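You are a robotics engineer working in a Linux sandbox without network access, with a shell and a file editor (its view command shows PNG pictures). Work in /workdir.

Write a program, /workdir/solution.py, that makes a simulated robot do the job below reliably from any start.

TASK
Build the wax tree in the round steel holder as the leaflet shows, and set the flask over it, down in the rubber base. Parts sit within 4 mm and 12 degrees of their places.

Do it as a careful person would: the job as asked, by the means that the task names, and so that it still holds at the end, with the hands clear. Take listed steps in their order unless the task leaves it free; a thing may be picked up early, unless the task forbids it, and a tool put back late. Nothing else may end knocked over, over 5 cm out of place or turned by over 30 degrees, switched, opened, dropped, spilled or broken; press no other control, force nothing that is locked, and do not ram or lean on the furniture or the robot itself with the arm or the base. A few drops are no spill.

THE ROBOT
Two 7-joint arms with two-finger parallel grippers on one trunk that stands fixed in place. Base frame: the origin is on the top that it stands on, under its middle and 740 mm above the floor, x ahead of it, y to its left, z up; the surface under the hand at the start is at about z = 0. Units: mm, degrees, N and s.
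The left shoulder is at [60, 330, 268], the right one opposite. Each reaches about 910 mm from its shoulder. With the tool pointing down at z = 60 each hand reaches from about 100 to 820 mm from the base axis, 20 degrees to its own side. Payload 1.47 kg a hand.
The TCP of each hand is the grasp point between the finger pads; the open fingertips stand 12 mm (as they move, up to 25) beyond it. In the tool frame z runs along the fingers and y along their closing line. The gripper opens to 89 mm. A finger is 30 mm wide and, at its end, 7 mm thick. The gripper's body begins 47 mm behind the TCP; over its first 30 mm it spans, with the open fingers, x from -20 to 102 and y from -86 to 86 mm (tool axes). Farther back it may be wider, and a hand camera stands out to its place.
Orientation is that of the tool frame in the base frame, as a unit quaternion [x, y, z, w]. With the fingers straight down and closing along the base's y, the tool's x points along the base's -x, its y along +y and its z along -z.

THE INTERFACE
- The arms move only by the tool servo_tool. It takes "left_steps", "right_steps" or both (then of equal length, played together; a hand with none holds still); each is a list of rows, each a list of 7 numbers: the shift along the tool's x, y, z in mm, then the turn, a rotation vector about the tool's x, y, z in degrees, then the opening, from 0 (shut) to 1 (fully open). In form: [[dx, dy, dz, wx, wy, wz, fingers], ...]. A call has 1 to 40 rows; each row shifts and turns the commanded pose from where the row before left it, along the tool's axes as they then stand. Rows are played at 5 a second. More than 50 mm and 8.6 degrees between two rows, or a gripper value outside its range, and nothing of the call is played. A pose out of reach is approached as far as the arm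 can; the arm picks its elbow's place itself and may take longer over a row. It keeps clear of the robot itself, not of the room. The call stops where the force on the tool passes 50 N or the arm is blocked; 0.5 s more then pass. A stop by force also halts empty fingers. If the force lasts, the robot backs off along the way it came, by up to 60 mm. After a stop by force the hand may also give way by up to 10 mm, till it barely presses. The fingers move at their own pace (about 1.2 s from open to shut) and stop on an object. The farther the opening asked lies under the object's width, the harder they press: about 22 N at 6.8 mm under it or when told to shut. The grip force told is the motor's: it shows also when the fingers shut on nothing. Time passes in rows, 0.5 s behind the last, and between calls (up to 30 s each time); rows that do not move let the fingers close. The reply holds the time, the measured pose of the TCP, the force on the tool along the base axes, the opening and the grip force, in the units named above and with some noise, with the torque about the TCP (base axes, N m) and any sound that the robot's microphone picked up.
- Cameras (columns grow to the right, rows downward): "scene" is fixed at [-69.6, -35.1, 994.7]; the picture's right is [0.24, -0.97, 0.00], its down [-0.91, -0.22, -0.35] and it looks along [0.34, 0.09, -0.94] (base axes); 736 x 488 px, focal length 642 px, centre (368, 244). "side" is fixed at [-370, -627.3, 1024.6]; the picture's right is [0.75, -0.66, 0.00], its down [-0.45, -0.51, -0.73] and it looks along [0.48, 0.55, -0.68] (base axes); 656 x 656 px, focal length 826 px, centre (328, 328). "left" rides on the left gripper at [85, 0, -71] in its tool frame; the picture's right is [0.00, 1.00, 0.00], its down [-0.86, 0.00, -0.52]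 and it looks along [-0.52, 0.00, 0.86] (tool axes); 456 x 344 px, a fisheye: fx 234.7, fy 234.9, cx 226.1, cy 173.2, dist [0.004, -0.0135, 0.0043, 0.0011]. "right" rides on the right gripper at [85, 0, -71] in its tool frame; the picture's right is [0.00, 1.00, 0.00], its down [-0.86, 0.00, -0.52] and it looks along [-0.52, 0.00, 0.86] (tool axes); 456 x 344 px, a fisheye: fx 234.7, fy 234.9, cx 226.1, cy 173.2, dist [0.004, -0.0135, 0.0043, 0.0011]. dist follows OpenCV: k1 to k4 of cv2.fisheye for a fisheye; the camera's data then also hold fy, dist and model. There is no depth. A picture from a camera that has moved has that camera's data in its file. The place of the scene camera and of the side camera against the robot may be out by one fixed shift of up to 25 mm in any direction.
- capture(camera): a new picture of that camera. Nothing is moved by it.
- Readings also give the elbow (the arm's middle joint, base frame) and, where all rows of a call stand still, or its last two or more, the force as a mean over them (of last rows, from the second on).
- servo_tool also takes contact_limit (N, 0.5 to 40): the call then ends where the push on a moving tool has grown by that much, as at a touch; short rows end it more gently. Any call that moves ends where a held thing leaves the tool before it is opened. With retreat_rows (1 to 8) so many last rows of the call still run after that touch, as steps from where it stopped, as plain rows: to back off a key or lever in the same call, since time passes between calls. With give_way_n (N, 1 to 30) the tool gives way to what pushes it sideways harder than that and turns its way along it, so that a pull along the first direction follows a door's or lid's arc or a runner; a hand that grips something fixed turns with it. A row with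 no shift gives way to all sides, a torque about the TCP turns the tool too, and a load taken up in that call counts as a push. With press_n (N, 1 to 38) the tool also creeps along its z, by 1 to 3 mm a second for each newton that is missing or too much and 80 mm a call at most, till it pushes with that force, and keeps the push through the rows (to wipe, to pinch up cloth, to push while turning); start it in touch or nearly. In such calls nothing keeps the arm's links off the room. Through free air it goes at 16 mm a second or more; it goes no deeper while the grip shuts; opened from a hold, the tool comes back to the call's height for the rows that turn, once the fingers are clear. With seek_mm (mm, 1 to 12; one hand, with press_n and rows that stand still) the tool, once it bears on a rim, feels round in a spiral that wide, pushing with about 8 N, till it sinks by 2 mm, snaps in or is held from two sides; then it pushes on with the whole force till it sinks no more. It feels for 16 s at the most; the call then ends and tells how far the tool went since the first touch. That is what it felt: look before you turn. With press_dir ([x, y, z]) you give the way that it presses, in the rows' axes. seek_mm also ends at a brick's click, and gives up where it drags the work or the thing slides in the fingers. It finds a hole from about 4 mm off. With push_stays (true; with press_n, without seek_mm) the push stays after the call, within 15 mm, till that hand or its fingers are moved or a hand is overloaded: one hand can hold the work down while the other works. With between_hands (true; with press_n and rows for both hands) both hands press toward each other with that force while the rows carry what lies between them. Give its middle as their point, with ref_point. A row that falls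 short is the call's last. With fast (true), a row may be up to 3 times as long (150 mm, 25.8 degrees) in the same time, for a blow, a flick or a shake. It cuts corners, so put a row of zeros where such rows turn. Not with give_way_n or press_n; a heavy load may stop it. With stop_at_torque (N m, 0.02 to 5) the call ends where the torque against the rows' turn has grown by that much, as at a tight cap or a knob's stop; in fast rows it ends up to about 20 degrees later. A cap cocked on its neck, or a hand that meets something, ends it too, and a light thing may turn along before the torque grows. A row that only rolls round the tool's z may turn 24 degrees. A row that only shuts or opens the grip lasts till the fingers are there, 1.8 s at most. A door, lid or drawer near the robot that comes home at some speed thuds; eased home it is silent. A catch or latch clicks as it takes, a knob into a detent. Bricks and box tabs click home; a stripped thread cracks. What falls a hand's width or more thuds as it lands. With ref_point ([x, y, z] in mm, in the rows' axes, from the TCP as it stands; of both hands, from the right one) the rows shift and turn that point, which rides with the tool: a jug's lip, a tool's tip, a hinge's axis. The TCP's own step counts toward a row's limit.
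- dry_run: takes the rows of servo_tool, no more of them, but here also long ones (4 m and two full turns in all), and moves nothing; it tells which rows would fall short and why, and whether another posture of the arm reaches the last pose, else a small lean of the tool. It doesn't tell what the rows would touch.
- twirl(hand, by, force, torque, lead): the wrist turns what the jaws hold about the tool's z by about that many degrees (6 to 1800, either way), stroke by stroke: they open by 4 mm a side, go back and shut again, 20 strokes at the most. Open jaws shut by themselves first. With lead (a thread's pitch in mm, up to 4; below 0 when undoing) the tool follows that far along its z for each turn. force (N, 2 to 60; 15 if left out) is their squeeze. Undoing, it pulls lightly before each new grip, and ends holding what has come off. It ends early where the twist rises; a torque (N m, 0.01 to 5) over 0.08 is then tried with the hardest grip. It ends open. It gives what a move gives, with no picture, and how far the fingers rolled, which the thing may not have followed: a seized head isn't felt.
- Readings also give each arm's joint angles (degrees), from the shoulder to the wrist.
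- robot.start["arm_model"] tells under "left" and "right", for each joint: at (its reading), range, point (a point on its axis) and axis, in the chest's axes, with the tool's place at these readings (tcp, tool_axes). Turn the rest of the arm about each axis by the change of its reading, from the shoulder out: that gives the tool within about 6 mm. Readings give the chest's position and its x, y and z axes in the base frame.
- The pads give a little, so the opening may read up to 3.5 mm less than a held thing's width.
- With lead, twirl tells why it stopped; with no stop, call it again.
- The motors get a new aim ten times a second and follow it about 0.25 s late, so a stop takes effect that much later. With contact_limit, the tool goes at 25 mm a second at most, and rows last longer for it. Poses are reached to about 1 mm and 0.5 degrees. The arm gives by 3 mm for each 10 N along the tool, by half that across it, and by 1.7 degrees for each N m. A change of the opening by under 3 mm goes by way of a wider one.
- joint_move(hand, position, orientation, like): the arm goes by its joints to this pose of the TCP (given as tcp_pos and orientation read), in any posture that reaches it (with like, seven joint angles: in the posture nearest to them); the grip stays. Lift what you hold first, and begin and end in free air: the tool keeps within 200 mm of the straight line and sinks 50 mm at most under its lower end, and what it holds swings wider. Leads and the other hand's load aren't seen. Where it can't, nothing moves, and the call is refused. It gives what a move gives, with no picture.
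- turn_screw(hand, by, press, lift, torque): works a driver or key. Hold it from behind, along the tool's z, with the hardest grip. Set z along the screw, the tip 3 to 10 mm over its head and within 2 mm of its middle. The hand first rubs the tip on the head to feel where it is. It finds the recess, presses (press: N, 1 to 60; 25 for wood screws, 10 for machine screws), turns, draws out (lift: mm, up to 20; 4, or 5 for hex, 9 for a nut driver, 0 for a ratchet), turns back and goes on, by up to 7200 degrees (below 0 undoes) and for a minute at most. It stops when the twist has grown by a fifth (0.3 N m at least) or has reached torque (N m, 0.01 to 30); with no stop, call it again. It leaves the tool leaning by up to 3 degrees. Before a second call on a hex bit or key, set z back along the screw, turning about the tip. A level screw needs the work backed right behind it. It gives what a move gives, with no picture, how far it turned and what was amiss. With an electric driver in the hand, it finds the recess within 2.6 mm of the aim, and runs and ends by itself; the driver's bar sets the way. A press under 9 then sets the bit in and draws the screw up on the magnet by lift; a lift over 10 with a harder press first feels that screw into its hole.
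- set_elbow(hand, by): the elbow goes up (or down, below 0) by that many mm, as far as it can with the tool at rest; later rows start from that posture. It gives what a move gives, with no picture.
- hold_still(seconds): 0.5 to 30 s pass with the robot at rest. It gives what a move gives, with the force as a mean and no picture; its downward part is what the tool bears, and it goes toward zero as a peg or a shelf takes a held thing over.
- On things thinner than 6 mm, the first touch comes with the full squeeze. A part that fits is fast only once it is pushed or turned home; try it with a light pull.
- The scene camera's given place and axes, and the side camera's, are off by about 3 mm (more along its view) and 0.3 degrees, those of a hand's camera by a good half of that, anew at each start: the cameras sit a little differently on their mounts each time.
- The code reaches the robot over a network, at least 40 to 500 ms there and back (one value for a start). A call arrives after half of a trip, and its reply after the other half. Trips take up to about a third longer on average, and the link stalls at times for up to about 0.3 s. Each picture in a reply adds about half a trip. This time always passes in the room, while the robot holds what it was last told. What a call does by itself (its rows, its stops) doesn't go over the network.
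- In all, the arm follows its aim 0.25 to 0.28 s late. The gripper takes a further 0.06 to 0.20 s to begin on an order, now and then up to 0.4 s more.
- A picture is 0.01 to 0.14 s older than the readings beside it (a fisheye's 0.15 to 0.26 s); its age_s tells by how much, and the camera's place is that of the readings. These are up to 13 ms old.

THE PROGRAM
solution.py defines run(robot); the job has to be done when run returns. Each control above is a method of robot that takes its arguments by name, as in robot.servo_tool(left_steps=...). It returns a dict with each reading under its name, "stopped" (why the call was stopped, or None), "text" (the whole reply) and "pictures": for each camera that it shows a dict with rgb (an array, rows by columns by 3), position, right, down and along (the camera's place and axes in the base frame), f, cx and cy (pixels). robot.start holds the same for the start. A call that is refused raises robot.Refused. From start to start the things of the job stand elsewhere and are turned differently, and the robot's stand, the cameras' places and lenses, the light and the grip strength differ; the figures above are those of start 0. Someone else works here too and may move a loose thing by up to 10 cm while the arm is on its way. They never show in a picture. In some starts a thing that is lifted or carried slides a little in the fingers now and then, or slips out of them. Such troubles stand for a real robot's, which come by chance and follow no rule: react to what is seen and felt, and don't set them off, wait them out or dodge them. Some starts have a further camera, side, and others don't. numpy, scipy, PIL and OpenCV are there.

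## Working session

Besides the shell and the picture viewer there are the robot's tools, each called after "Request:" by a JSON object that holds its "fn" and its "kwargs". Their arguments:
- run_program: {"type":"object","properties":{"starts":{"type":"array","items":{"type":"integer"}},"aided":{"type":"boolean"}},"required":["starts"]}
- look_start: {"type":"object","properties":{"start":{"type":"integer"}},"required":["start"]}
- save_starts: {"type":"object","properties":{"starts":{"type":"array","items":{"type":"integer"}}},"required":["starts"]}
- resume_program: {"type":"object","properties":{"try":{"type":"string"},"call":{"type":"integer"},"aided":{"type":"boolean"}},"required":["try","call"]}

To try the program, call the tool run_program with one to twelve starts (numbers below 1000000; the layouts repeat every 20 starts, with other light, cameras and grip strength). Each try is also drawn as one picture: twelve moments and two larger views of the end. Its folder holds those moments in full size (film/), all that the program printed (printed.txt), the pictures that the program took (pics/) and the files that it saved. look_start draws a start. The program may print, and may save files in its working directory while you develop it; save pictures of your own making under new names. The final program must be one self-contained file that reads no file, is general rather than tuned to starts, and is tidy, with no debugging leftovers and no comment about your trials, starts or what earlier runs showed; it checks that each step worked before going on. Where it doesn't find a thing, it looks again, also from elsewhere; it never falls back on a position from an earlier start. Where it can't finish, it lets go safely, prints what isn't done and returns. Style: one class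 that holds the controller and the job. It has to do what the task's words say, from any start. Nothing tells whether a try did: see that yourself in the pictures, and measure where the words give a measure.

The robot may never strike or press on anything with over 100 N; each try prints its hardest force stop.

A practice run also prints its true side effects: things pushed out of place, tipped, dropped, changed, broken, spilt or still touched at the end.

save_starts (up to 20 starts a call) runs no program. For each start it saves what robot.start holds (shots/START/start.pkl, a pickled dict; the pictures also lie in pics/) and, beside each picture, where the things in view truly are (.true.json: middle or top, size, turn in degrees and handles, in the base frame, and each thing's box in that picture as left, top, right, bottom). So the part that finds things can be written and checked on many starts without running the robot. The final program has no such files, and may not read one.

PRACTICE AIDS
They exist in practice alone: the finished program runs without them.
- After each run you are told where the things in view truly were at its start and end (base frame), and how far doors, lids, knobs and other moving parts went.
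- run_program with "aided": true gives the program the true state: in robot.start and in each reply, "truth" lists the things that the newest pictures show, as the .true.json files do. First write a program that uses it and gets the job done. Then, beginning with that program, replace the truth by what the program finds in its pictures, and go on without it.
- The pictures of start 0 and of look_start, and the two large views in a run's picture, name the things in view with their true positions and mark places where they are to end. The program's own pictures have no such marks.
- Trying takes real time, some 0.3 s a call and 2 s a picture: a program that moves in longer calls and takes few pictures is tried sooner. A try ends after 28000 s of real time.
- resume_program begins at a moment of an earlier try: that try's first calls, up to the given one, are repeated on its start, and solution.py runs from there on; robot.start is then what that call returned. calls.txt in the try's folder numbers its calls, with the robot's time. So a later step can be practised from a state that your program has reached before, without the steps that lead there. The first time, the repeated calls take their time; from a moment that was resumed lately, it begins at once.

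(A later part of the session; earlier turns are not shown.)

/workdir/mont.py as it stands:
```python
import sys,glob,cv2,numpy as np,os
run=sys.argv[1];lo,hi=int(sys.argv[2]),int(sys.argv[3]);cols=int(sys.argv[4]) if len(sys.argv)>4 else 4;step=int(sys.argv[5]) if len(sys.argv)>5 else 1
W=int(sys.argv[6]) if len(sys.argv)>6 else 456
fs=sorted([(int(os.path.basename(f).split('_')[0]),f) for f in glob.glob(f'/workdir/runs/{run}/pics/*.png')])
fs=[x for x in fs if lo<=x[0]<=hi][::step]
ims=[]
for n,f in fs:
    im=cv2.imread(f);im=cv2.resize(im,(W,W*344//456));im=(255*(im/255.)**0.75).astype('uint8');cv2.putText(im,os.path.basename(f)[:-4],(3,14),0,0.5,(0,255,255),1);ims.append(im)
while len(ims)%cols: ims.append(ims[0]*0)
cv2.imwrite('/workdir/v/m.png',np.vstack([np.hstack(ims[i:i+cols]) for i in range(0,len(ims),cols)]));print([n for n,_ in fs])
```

View /workdir/v/m.png

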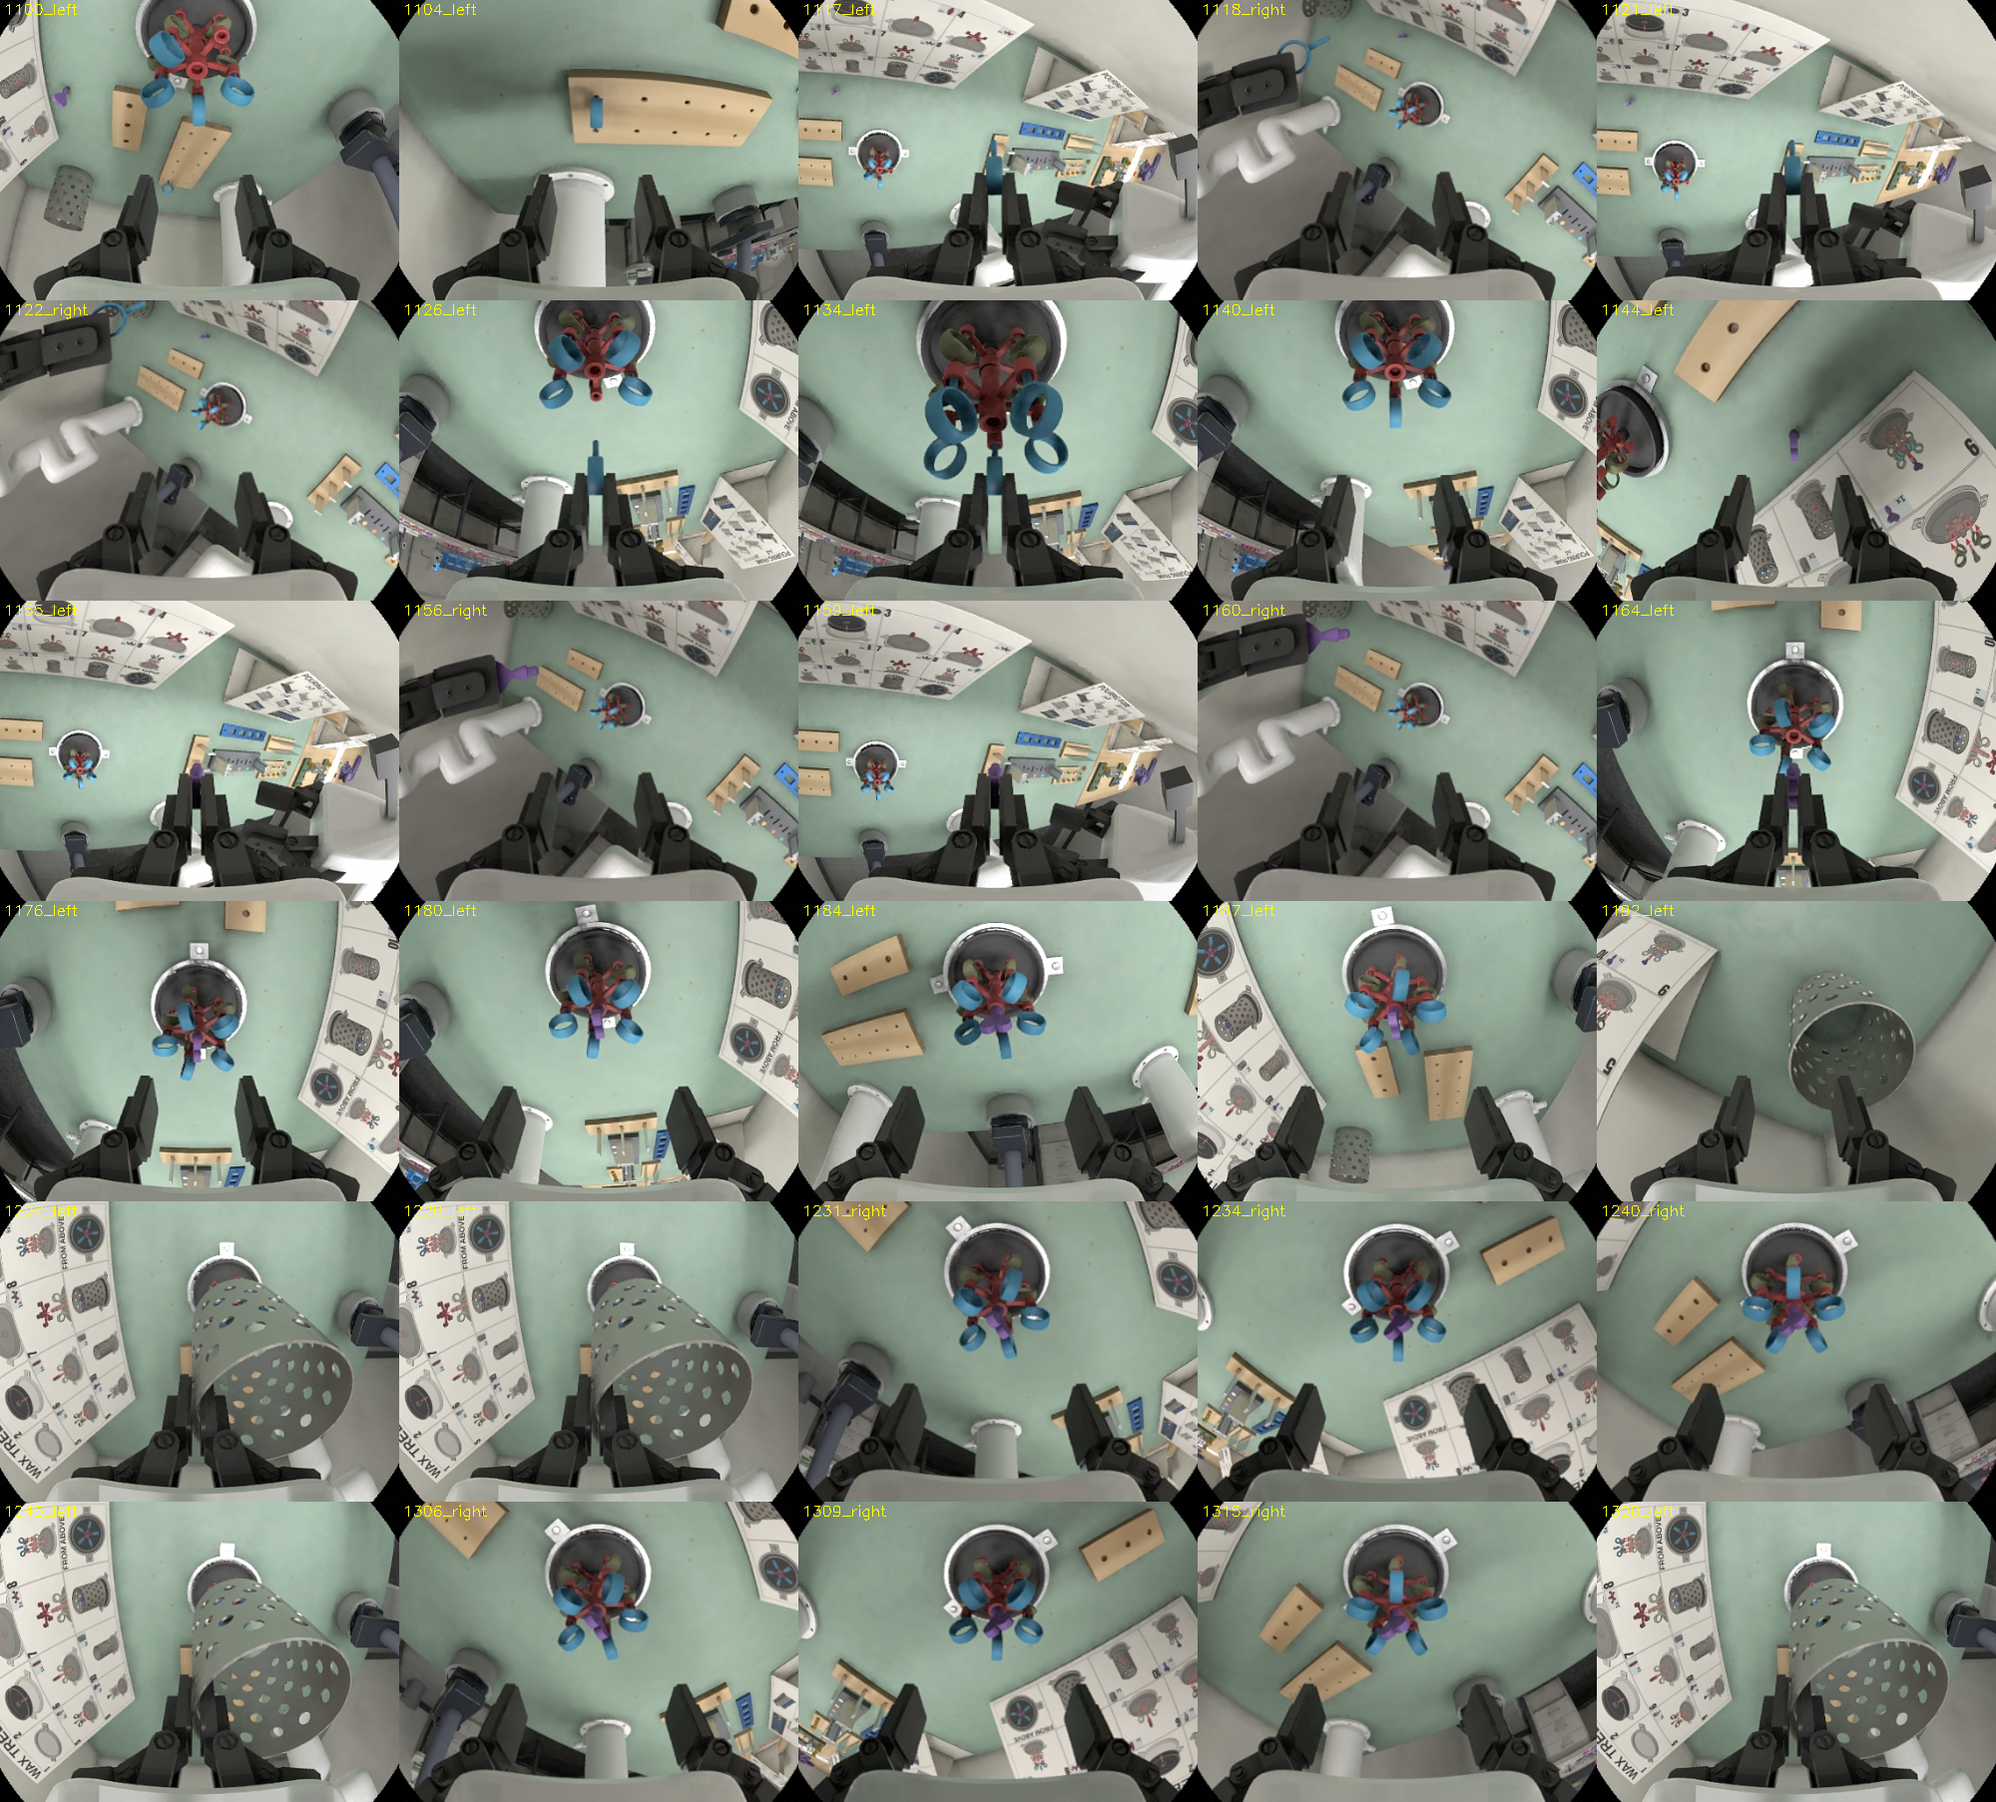

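```bash
cd /workdir; awk '$4=="capture"{n++; if(n%25==0) printf "%s:%s(%d) ",$1,$2,n}' runs/040_start510/calls.txt; echo; python mont.py 040_start510 700 1150 8 2 250
```

```text
129:190.6(25) 300:465.3(50) 435:665.9(75) 614:939.3(100) 773:1169.4(125) 917:1391.2(150) 1035:1561.7(175) 1207:1850.0(200) 1378:2159.4(225) 1542:2447.8(250) 1647:2615.9(275) 1752:2816.3(300) 1851:3012.1(325) 1945:3190.8(350) 2047:3376.8(375) 2151:3582.5(400) 2247:3764.9(425) 2346:3944.9(450) 2448:4125.1(475) 
[701, 719, 724, 729, 766, 771, 793, 808, 812, 816, 827, 835, 844, 859, 864, 879, 899, 921, 930, 936, 944, 963, 977, 981, 986, 997, 1012, 1016, 1020, 1032, 1047, 1051, 1060, 1067, 1077, 1088, 1098, 1111, 1115, 1140]
```

View /workdir/v/m.png

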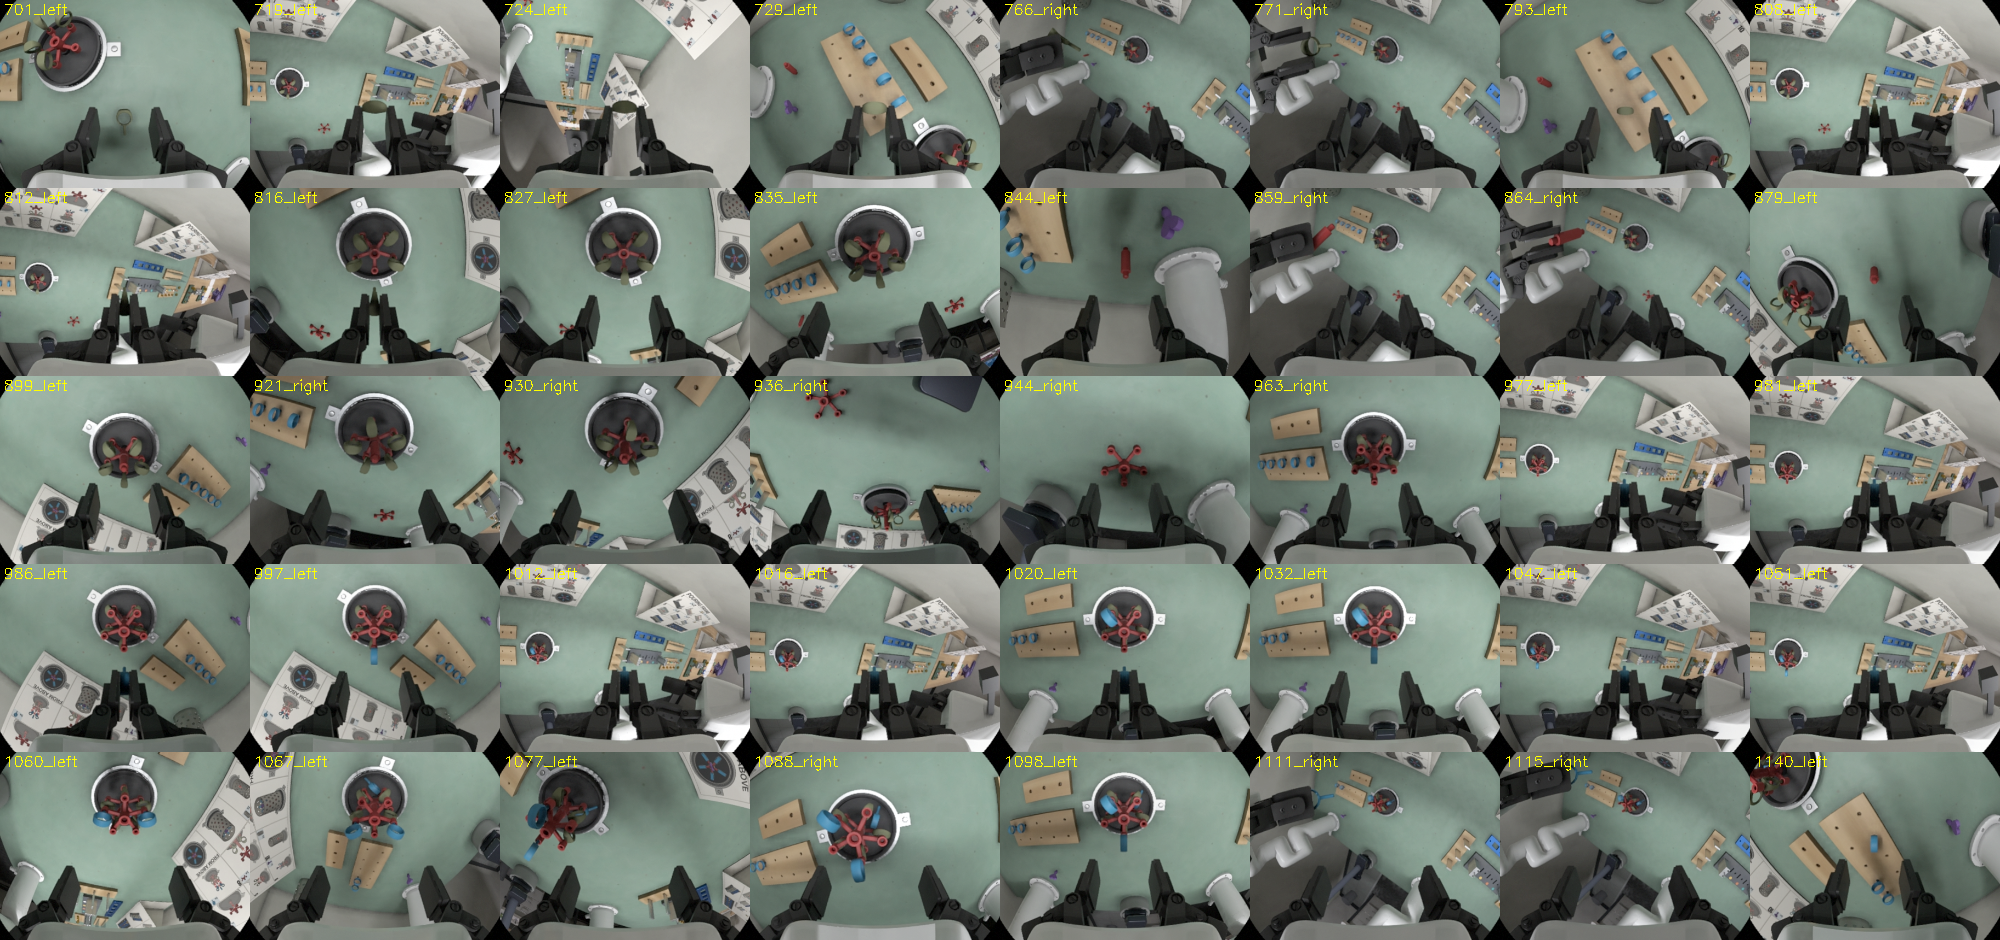

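```bash
cd /workdir; python mont.py 040_start510 1160 1760 8 2 250; cp v/m.png v/m1.png; python mont.py 040_start510 1051 1096 4 1 456; cp v/m.png v/m2.png
```

```text
[1162, 1186, 1205, 1227, 1238, 1242, 1259, 1283, 1296, 1300, 1309, 1318, 1322, 1343, 1376, 1400, 1408, 1428, 1441, 1458, 1465, 1485, 1499, 1515, 1522, 1528, 1550, 1573, 1577, 1581, 1612, 1619, 1629, 1635, 1644, 1653, 1662, 1669, 1677, 1684, 1697, 1701, 1713, 1721, 1731, 1738, 1746, 1754]
[1051, 1052, 1060, 1064, 1067, 1071, 1077, 1084, 1088, 1092]
```

View /workdir/v/m1.png

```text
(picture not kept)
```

View /workdir/v/m2.png

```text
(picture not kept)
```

```bash
cd /workdir; cat src/5_stock.py src/7_plan.py
```

```text
    # ------------------------------------------------------------ finding the things

    def all_of(self, kind):
        return [thing for thing in self.things if thing.kind == kind]

    def forget(self, thing):
        self.things = [other for other in self.things if other is not thing]

    def give_up(self, thing):
        """Notes that a thing is no longer where it was, nor is what it carried."""
        self.forget(thing)
        self.tree = {name: part for name, part in self.tree.items() if part is not thing}
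        self.lost[thing.kind] = middle_of(thing) * [1, 1, 0]
        for seat in SEATS:
            if seat.name in self.tree and seat.on not in self.tree:
                self.give_up(self.tree[seat.name])

    def on_table(self, place, beyond=0):
        """Whether a place belongs to this job, rather than to the leaflet or the job next door."""
        x, y = place[:2] - self.holder[:2]
        robot = min(norm(place[:2] - foot) - radius for *foot, radius in FOOTPRINTS)
        return robot > 0 and -345 < y < 560 and -50 < place[0] and x < (self.leaflet + beyond if y < 245 else 400)

    def ground(self, kind, place):
        """The height of what a thing at this place stands on."""
        for thing in self.things:
            x, y, _ = apply(inv(thing.T), place)
            if thing.kind in ("rack", "block") and kind not in ROUND and kind != "rack":
                if (np.abs([x, y]) < SHAPES[thing.kind].points.max(0)[:2]).all():
                    return 14.2
            elif thing.kind == "base" and kind not in ROUND and np.hypot(x, y) < 50:
                return thing.T[2, 3] + 5
        return 4 if kind != "holder" and norm(place[:2] - self.holder[:2]) < 55 else 0

    def resting(self, kind, R, place):
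        """The pose of a thing that rests in this attitude with its middle over the place."""
        model, ground = SHAPES[kind], self.ground(kind, place)
        in_hole = kind in RINGS and R[2, 2] > 0.9 and ground > 10
        height = (IN_RACK if in_hole else ground) - (model.points @ R[2]).min()
        return pose(R, [*(place - R @ model.middle)[:2], height])

    def sightings(self, thing, views):
        """The nearest few views that show the thing unhidden."""
        model = SHAPES[thing.kind]
        points, middle = apply(thing.T, model.skin[::len(model.skin) // 40]), middle_of(thing)
        share, reach = (0.55, 520) if model.size > 50 else (0.85, 400)
        screens = [(other.T, SCREENS[other.kind]) for other in self.things if other.kind in SCREENS
                   and other.kind != thing.kind and (other.kind == "flask" or other.T[2, 3] > middle[2])]
        ranked = [(norm(view.camera[:3, 3] - middle), in_sight(view, points, screens).mean(), view)
                  for view in views]
        ranked = sorted((r for r in ranked if r[0] < reach and r[1] > share), key=lambda r: r[0] / r[1] ** 2)
        return [view for _, _, view in ranked[:4]]

    def settle(self, thing, views):
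        """Fits a thing to the views that show it, and scores how well it agrees with them."""
        views = self.sightings(thing, views)
        if not views:
            return
        kind, middle = thing.kind, SHAPES[thing.kind].middle
        if kind == "rack" and not thing.fixed:
            starts = [thing.T, *(likeness(view, kind, thing.T, 20)[1] for view in views)]
            thing.T = max(starts, key=lambda T: score_of(views, kind, T))
        if thing.leans:
            self.fit_leaning(thing, views[:3] + thing.views, [likeness(views[0], kind, thing.T, 6)[1]])
        else:
            fit([thing], views, [FLAT], (6, 4, 3, 2, 1.5) if SHAPES[kind].size > 50 else (4, 2.5, 1.5))
            if is_lying(thing) and self.touches(thing) and likeness(views[0], kind, thing.T, 3)[0] > 0.5:
                starts = [shifted(thing.T @ pose(turn(lean), middle) @ pose(p=-middle), 5 * Z)
                          for lean in (0 * X, 22 * X, -22 * X, 22 * Z, -22 * Z)]
                self.fit_leaning(thing, views[:3] + thing.views,
                                 [likeness(views[0], kind, T, 6)[1] for T in (thing.T, *starts)])
        thing.score = score_of(views, kind, thing.T)

    def touches(self, thing):
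        skin = skin_of(thing)
        others = [skin_of(other) for other in self.things if other is not thing
                  and norm(middle_of(other) - middle_of(thing)) < SHAPES[other.kind].size + 30]
        if not others:
            return False
        others = np.concatenate(others)
        others = others[others[:, 2] > skin[:, 2].min() + 2, :2]
        return len(others) > 0 and cKDTree(others).query(skin[:, :2])[0].min() < 1.5

    def fit_leaning(self, thing, views, starts):
        """Fits a part that may rest on another in any attitude, from several starting poses."""
        trials = [new_thing(thing.kind, T) for T in starts]
        for trial in trials:
            fit([trial], views, [FREE], (3, 2, 1.5, 1.5))
            if len(views) == 1:
                self.drop_along(trial, middle_of(trial) - views[0].camera[:3, 3])
        best = max(trials, key=lambda trial: agreement(views, trial))
        if thing.leans or agreement(views, best) > agreement(views, thing) + 0.03:
            thing.T, thing.leans = best.T, True

    def drop_along(self, thing, line):
        """Moves a thing along a line of sight until its lowest point is on the ground."""
        lowest = min(skin_of(thing), key=lambda point: point[2])
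        thing.T = shifted(thing.T, line * (self.ground(thing.kind, lowest) - lowest[2]) / line[2])

    def guess(self, view, pixel, colour, views):
        """The thing that best explains a patch of colour."""
        trials = []
        for kind, model in SHAPES.items():
            if model.colour != colour or kind == "block":
                continue
            top = at_height(view, pixel, 33)
            may_stand = self.ground(kind, top) > 10 or (kind == "band" and norm((top - self.holder)[:2]) > 75)
            stances = [(0, model.period)] * bool(may_stand or kind not in RINGS)
            stances += [(LYING[kind], 360 if model.period else 180)] if kind in LYING else []
            for lean, span in stances:
                place = at_height(view, pixel, 5 if lean else model.middle[2] + IN_RACK * (kind in RINGS))
                search = int(min(20, 3 + 80 * model.size / norm(place - view.camera[:3, 3])))
                poses = [self.resting(kind, rz(yaw) @ rx(lean), place) for yaw in np.arange(0, span + 1, 14.4)]
                score, T = max((likeness(view, kind, T, search) for T in poses), key=lambda r: r[0])
                T = self.resting(kind, T[:3, :3], apply(T, model.middle))
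                trials.append((score - 0.06 * (lean > 0 and kind != "signet"), kind, T))
        found = []
        for score, kind, T in sorted(trials, key=lambda r: -r[0])[:3]:
            if score > max(0.5, max(r[0] for r in trials) - 0.15):
                found.append(new_thing(kind, likeness(view, kind, T, 4)[1]))
                self.settle(found[-1], views)
        if all(thing.score < 0.85 for thing in found):
            found += filter(None, (self.guess_freely(view, pixel, kind, views) for kind in self.sought(colour)))
        return max(found, key=lambda t: t.score + 0.04 * t.T[2, 2] * (not t.leans), default=None)

    def sought(self, colour):
        """The kinds of small parts of a colour that have been seen before and are now missing."""
        return [kind for kind in self.missing()
                if kind in self.lost and kind not in ROUND and SHAPES[kind].colour == colour]

    def guess_freely(self, view, pixel, kind, views):
        """A part in whatever attitude explains a patch well from several sides, or None."""
        place = at_height(view, pixel, self.ground(kind, at_height(view, pixel, 20)) + 12)
        aloft = [at_height(view, pixel, z) for z in (40, 65, 90)]
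        colour = SHAPES[kind].colour
        place = max([place, *(p for p in aloft if norm((p - self.holder)[:2]) < 50)], key=lambda p: sum(
            sample(colour_map(seen, colour), project(seen, p + circle(10, 0)[None])).mean() for seen in views))
        thing = new_thing(kind, pose(p=place - SHAPES[kind].middle))
        views = [seen for seen in self.sightings(thing, views)[:3] if norm(seen.camera[:3, 3] - place) < 300]
        if len(views) < 2:
            return None
        thing.leans = True
        self.fit_leaning(thing, views, likely_poses(kind, place, views))
        thing.score = score_of(views, kind, thing.T) - 0.05
        return thing if thing.score > 0.62 and agreement(views, thing) > 0.4 else None

    def admit(self, thing, confirmed):
        """Adds a newly seen thing; where that makes one too many, the least certain one goes."""
        same_colour = [t for t in self.things if SHAPES[t.kind].colour == SHAPES[thing.kind].colour]
        if not self.on_table(middle_of(thing), 45 * (thing.score > 0.78)) or any(
                norm(middle_of(t) - middle_of(thing)) < 10 for t in same_colour):
            return
        x, y, _ = skin_of(thing).max(0) - self.holder
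        if x > self.leaflet and y < 245 and thing.score > 0.78:
            self.leaflet = x
            self.furnish(self.holder)
        x, y, z = middle_of(thing) - self.holder
        thing.vague = thing.score < 0.8 and self.is_roofed() and np.hypot(x, y) < 52 and z < 32
        self.things.append(thing)
        confirmed.append(thing)
        held = sum(load is not None and load.kind == thing.kind for load in self.load.values())
        if len(self.all_of(thing.kind)) + held > COUNTS[thing.kind]:
            def certainty(t):
                distance = norm(middle_of(t) - middle_of(thing))
                return t.score if distance > 140 or any(t is c for c in confirmed) else 0.5 + distance / 4000
            self.forget(min((t for t in self.all_of(thing.kind) if not t.fixed), key=certainty))

    def find_round(self, kind, views):
        found = []
        for place in find_circles(views, *ROUND[kind]):
            trial = new_thing(kind, pose(p=place))
            self.settle(trial, views)
            edges = agreement(self.sightings(trial, views), trial)
            if trial.score > 0.5 and edges > 0.38 and (kind == "holder" or self.on_table(trial.T[:3, 3])):
                found.append((trial.score + edges, trial))
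        if found:
            self.things.append(max(found, key=lambda entry: entry[0])[1])

    def patches(self, view, colour, centre, radius):
        """Patches of a colour that no known thing explains, each with its distance from the camera."""
        sought = bool(self.sought(colour))
        deceptive = ["flask", "runner", "band"] + ["base"] * (not sought) if colour == "olive" else []
        known = [t for t in self.things if SHAPES[t.kind].colour == colour or t.kind in deceptive]
        mask = (colour_map(view, colour) > 0.5) & open_area(view) & ~covered(view, known, 3)
        mask = cv2.morphologyEx(mask.astype(np.uint8), cv2.MORPH_CLOSE, np.ones((3, 3)))
        _, _, stats, pixels = cv2.connectedComponentsWithStats(mask)
        for area, pixel in zip(stats[1:, 4], pixels[1:]):
            place = at_height(view, pixel, 12)
            distance = norm(place - view.camera[:3, 3])
            large = area * (distance / view.focal[0]) ** 2 > (4000 if colour == "wood" else 45)
            near = distance < 430 and norm((place - centre)[:2]) < radius and self.on_table(place, 45 * sought)
            if large and near and in_sight(view, place + circle(7, 0, n=6)).all():
                yield distance, pixel

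    def take_stock(self, views, centre=np.zeros(3), radius=np.inf):
        """Checks the loose things round a place against the views, and adds those that are new."""
        confirmed = []
        for thing in [t for t in self.things if not t.fixed and not t.vague]:
            near = norm((middle_of(thing) - centre)[:2]) < radius + SHAPES[thing.kind].size
            if near and self.sightings(thing, views):
                self.settle(thing, views)
                if thing.score < 0.5 and agreement(self.sightings(thing, views), thing) < 0.42:
                    self.give_up(thing)
                thing.score = max(thing.score, 0.6)
                confirmed.append(thing)
        for kind in ("flask", "base"):
            if not self.all_of(kind) and not any(t and t.kind == kind for t in self.load.values()):
                self.find_round(kind, views)
        for colour in ("wood", "red", "purple", "blue", "olive"):
            seeds = [(*patch, view) for view in views for patch in self.patches(view, colour, centre, radius)]
            for _, pixel, view in sorted(seeds, key=lambda seed: seed[0]):
                known = [t for t in self.things if SHAPES[t.kind].colour == colour and t.kind != "block"]
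                if not any(norm(project(view, middle_of(t)) - pixel) < 9 for t in known):
                    thing = self.guess(view, pixel, colour, views)
                    if thing and thing.score > 0.55:
                        self.admit(thing, confirmed)
        self.survey_room()

    # ------------------------------------------------------------ choosing grips

    def place_of(self, seat):
        """Where a part's foot belongs, on its support as that now stands."""
        way = seat.yaw + self.bearing(seat.on) if seat.radius else 0
        return self.tree[seat.on].T[:3, 3] + rz(way) @ [seat.radius, 0, seat.height]

    @staticmethod
    def yaw_error(seat, T):
        return 0 if seat.yaw is None else wrap(heading(T[:, 0]) - seat.yaw, SHAPES[seat.kind].period)

    def seat_goals(self, seat):
        """The poses in which a part may go into its seat. The heart can be turned afterwards."""
        step = {"runner": 72, "flask": 18, "long trunk": 18}.get(seat.kind, 180 if seat.radius else 30)
        poses = [pose(rz((seat.yaw or 0) + yaw), self.place_of(seat)) for yaw in range(0, 360, step)]
        return [new_goal(T, 90 * (abs(self.yaw_error(seat, T)) > 1), EXACT if seat.radius else FAIR,
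                         seat.depth, seat, OVER_TREE if seat.kind == "flask" else 55) for T in poses]

    def rack_goals(self, thing):
        """Poses well down in the free holes of the rack, where a ring can be gripped anew from above."""
        room, goals = self.room_without(thing), []
        room = cKDTree(room[room[:, 2] > 15.5, :2])
        for hole in self.holes if thing.kind in RINGS else ():
            free = room.query(hole[:2])[0]
            cost = 0.15 * norm(hole - [330, 100, 0]) + 4 * max(0, 28 - free) + max(0, 150 - norm(hole))
            if free > 17:
                goals += [new_goal(pose(rz(yaw), hole - 5.2 * Z), cost, FAIR, 5.2) for yaw in range(0, 360, 30)]
        return goals

    def table_goals(self, thing):
        """Poses just over free spots of the mat, from where the thing is easily taken up again."""
        model, room = SHAPES[thing.kind], self.room_without(thing)
        spots = np.stack(np.meshgrid(np.arange(190.0, 500, 15), np.arange(-300.0, 420, 15), [0]), -1)
        spots = spots.reshape(-1, 3)
        free = cKDTree(room[:, :2]).query(spots[:, :2])[0] - model.size
        cost = 0.2 * norm(spots - MAT_MIDDLE, axis=1) + 3 * np.maximum(0, 45 - free)
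        cost[(free < 15) | (norm(spots - self.holder, axis=1) < 85 + model.size)] = np.inf
        leans = [0] * (thing.kind not in RINGS)
        leans += [LYING[thing.kind], -LYING[thing.kind]] if thing.kind in LYING else []
        goals, known = [], {}
        attitudes = [rx(lean) for lean in leans] + [DOWN @ thing.T[:3, :3]] * (thing.hold is not None)
        for _ in range(5):
            k = cost.argmin()
            for (n, R), yaw in itertools.product(enumerate(attitudes), range(0, 360, 30) if cost[k] < np.inf else ()):
                T = self.resting(thing.kind, rz(yaw) @ R, spots[k])
                extra = 900 if n == len(leans) else leans[n] and self.righting_cost(thing.kind, T, room, known)
                extra += 200 * any(alike(T, A, 30, 25) for A in self.awkward)
                goals.append(new_goal(shifted(T, 3 * Z), cost[k] + extra))
            cost[norm(spots - spots[k], axis=1) < 90] = np.inf
        return goals

    def righting_cost(self, kind, T, room, known):
        """How hard it is to grip a lying part so that it can be set upright."""
        holds = [grasp for grasp in HOLDS[kind] if grasp.grade == FAIR and grasp.cost == 30
                 and grasp.grip[2, 2] < 0 and T[2, :3] @ grasp.grip[2, :3] < 0]
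        ways = [self.access(hand, T @ inv(grasp.grip), grasp.opening, room, 55, known)
                for grasp in holds for hand in HANDS]
        return min((way.cost for way in ways if way), default=500)

    def goal_sets(self, part, seat):
        """Where a part may go, the most useful places first."""
        if part.kind == seat.kind and all(stray is part for stray in self.strays(seat)):
            yield self.seat_goals(seat)
        yield self.rack_goals(part)
        yield self.table_goals(part)

    @staticmethod
    def way_out(T):
        """The steepest direction along the pads."""
        way = Z - T[:3, 1] * T[2, 1]
        return way / norm(way)

    def tightness(self, T, opening, room, rise):
        """What the lack of room costs when the hand comes down to T; infinite where it would touch."""
        boxes, way = hand_boxes(opening), self.way_out(T)
        spare = np.where(np.arange(len(boxes)) < 4, 0, 2.5)
        if (self.hand_gaps(T, boxes, room) <= spare).any():
            return np.inf
        gap = min((self.hand_gaps(shifted(T, up * way), boxes, room) - spare).min()
                  for up in (3, *range(15, rise, 20)))
        gap = min(gap, self.hand_gaps(shifted(T, rise * way), hand_boxes(LOOKING), room).min() - 4)
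        return 12 * max(0, 3.5 - gap) ** 2 if gap > 0.3 else np.inf

    def access(self, hand, T, opening, room, rise, known):
        """The postures at and above a tool pose, with their cost; `known` keeps earlier answers."""
        key = (opening, rise, (T.round(2) + 0).tobytes())
        if key not in known:
            known[key] = self.tightness(T, opening, room, rise)
        if (hand, key) not in known:
            known[hand, key] = self.approach(hand, T, opening, rise, known[key]) if known[key] < np.inf else None
        return known[hand, key]

    def approach(self, hand, T, opening, rise, extra):
        """Close to its own foot the arm hovers a little behind the pose. Poses that have failed are shunned."""
        failures = [F for by, F in self.failed if by == hand and alike(F, T, 30, 181)]
        repeats = sum(alike(F, T, 12, 15) for F in failures)
        extra += 30 * len(failures) + 100 * repeats + 80 * (rise < 55)
        found = list(zip(*self.postures(hand, T, opening)))[:20:4] if repeats < 2 else ()
        for back, (q, cost) in itertools.product((0, 24), found):
            above = self.posture_near(hand, shifted(T, (rise - 0.7 * back) * self.way_out(T) - back * T[:3, 2]), q)
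            gap = 0 if above is None else self.arm_gaps(hand, above, PARKED, LOOKING)[0]
            if gap > 0:
                return SimpleNamespace(at=q, above=above, rise=rise, cost=cost + extra + back + 2 * max(0, 20 - gap))
        return None

    def best_goal(self, hand, grasp, grip, goals, known):
        """The cheapest goal for a part that is held so, as (cost, goal, access), or None.

        At a socket the camera should be over the runner.
        """
        best = None
        for goal in sorted(goals, key=lambda goal: goal.cost):
            T = goal.T @ inv(grip)
            cost = goal.cost + 150 * (T[:3, 0] @ goal.outward > 0)
            if T[2, 2] < -0.35 and grasp.grade >= goal.grade and (best is None or cost + 50 < best[0]):
                way = self.access(hand, T, grasp.opening, self.room, goal.rise, known)
                if way and (best is None or cost + way.cost < best[0]):
                    best = cost + way.cost, goal, way
        return best

    def plan(self, thing, goals):
        """The cheapest hand and hold that bring a thing to one of the goals, or None."""
        best, lowest, room, tried, known = None, np.inf, self.room_without(thing), {}, {}
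        least = min(goal.cost for goal in goals) + 35
        rise = OVER_TREE if thing.kind == "flask" and norm(thing.T[:2, 3] - self.holder[:2]) < 50 else 55
        for grasp, hand in itertools.product(sorted(HOLDS[thing.kind], key=lambda grasp: grasp.cost), HANDS):
            T = thing.T @ inv(grasp.grip)
            if T[2, 2] > -0.35 or abs(T[2, 1]) > 0.6 or grasp.cost + 35 + least > lowest or all(
                    grasp.grade < goal.grade or goal.T[2, :3] @ grasp.grip[2, :3] > -0.35 for goal in goals):
                continue
            way = self.access(hand, T, grasp.opening, room, rise, tried)
            if not way and grasp.grade == ROUGH:
                way = self.access(hand, T, grasp.opening, room, 35, tried)
            if way and grasp.cost + way.cost + least < lowest:
                placing = self.best_goal(hand, grasp, grasp.grip, goals, known)
                if placing and grasp.cost + way.cost + placing[0] < lowest:
                    lowest = grasp.cost + way.cost + placing[0]
                    best = SimpleNamespace(thing=thing, hand=hand, hold=grasp, way=way, goal=placing[1], cost=lowest)
        return best

    def plan_turn(self, part, goal):
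        """The cheapest hand and hold that turn a part in its seat without a change of posture, or None."""
        room, known, moves = self.room_without(part), {}, []
        for grasp, hand in itertools.product(HOLDS[part.kind], HANDS):
            start, end = part.T @ inv(grasp.grip), goal @ inv(grasp.grip)
            way = start[2, 2] < -0.99 and self.access(hand, start, grasp.opening, room, 55, known)
            if way:
                roll = wrap(heading(part.T[:, 0]) - heading(goal[:, 0])) * MIRROR[hand][1, 1]
                q = self.posture_near(hand, end, way.at + roll * np.eye(7)[6])
                if q is not None and abs(q[6]) < 165:
                    cost = way.cost + 40 * self.is_parked(hand) + 0.3 * abs(q[6])
                    moves.append(SimpleNamespace(thing=part, hand=hand, hold=grasp, way=way, cost=cost))
        return min(moves, key=lambda move: move.cost, default=None)

    def plan_drag(self, thing):
        """Where a fingertip can be set on a lying part to draw it into the open, or None."""
        room, skin, known, moves = self.room_without(thing), skin_of(thing), {}, []
        others = cKDTree(room[room[:, 2] > skin[:, 2].min() + 1.5, :2])
        top = np.array([*middle_of(thing)[:2], skin[:, 2].max()])
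        for way in rz(np.arange(0, 360, 20)) @ X:
            free = [others.query((skin + far * way)[:, :2])[0].min() for far in (0, 4, 10, 20, 30, DRAG)]
            if min(free) > min(free[0], 2) - 0.5:
                cost = 0.2 * norm(top + DRAG * way - MAT_MIDDLE) - min(free[-1], 50)
                moves.append((cost + self.random.uniform(0, 6), DRAG * way))
        for _, shift in sorted(moves, key=lambda move: move[0])[:4]:
            options = []
            for hand, yaw, tilt in itertools.product(HANDS, range(0, 360, 30), (0, 30, -30, 50, -50)):
                touch = hold(inv(thing.T) @ pose(rz(yaw), top), tilt, 0, 0, 0, BY_EDGES, ROUGH)
                T = thing.T @ inv(touch.grip)
                ways = [self.access(hand, shifted(T, by), 0, room, 35, known) for by in (0, shift)]
                if all(ways) and abs(ways[0].at - ways[1].at).max() < 30:
                    options.append(SimpleNamespace(thing=thing, hand=hand, hold=touch, way=ways[0], shift=shift,
                                                   cost=ways[0].cost + ways[1].cost))
            if options:
                return min(options, key=lambda option: option.cost)
        return None
```

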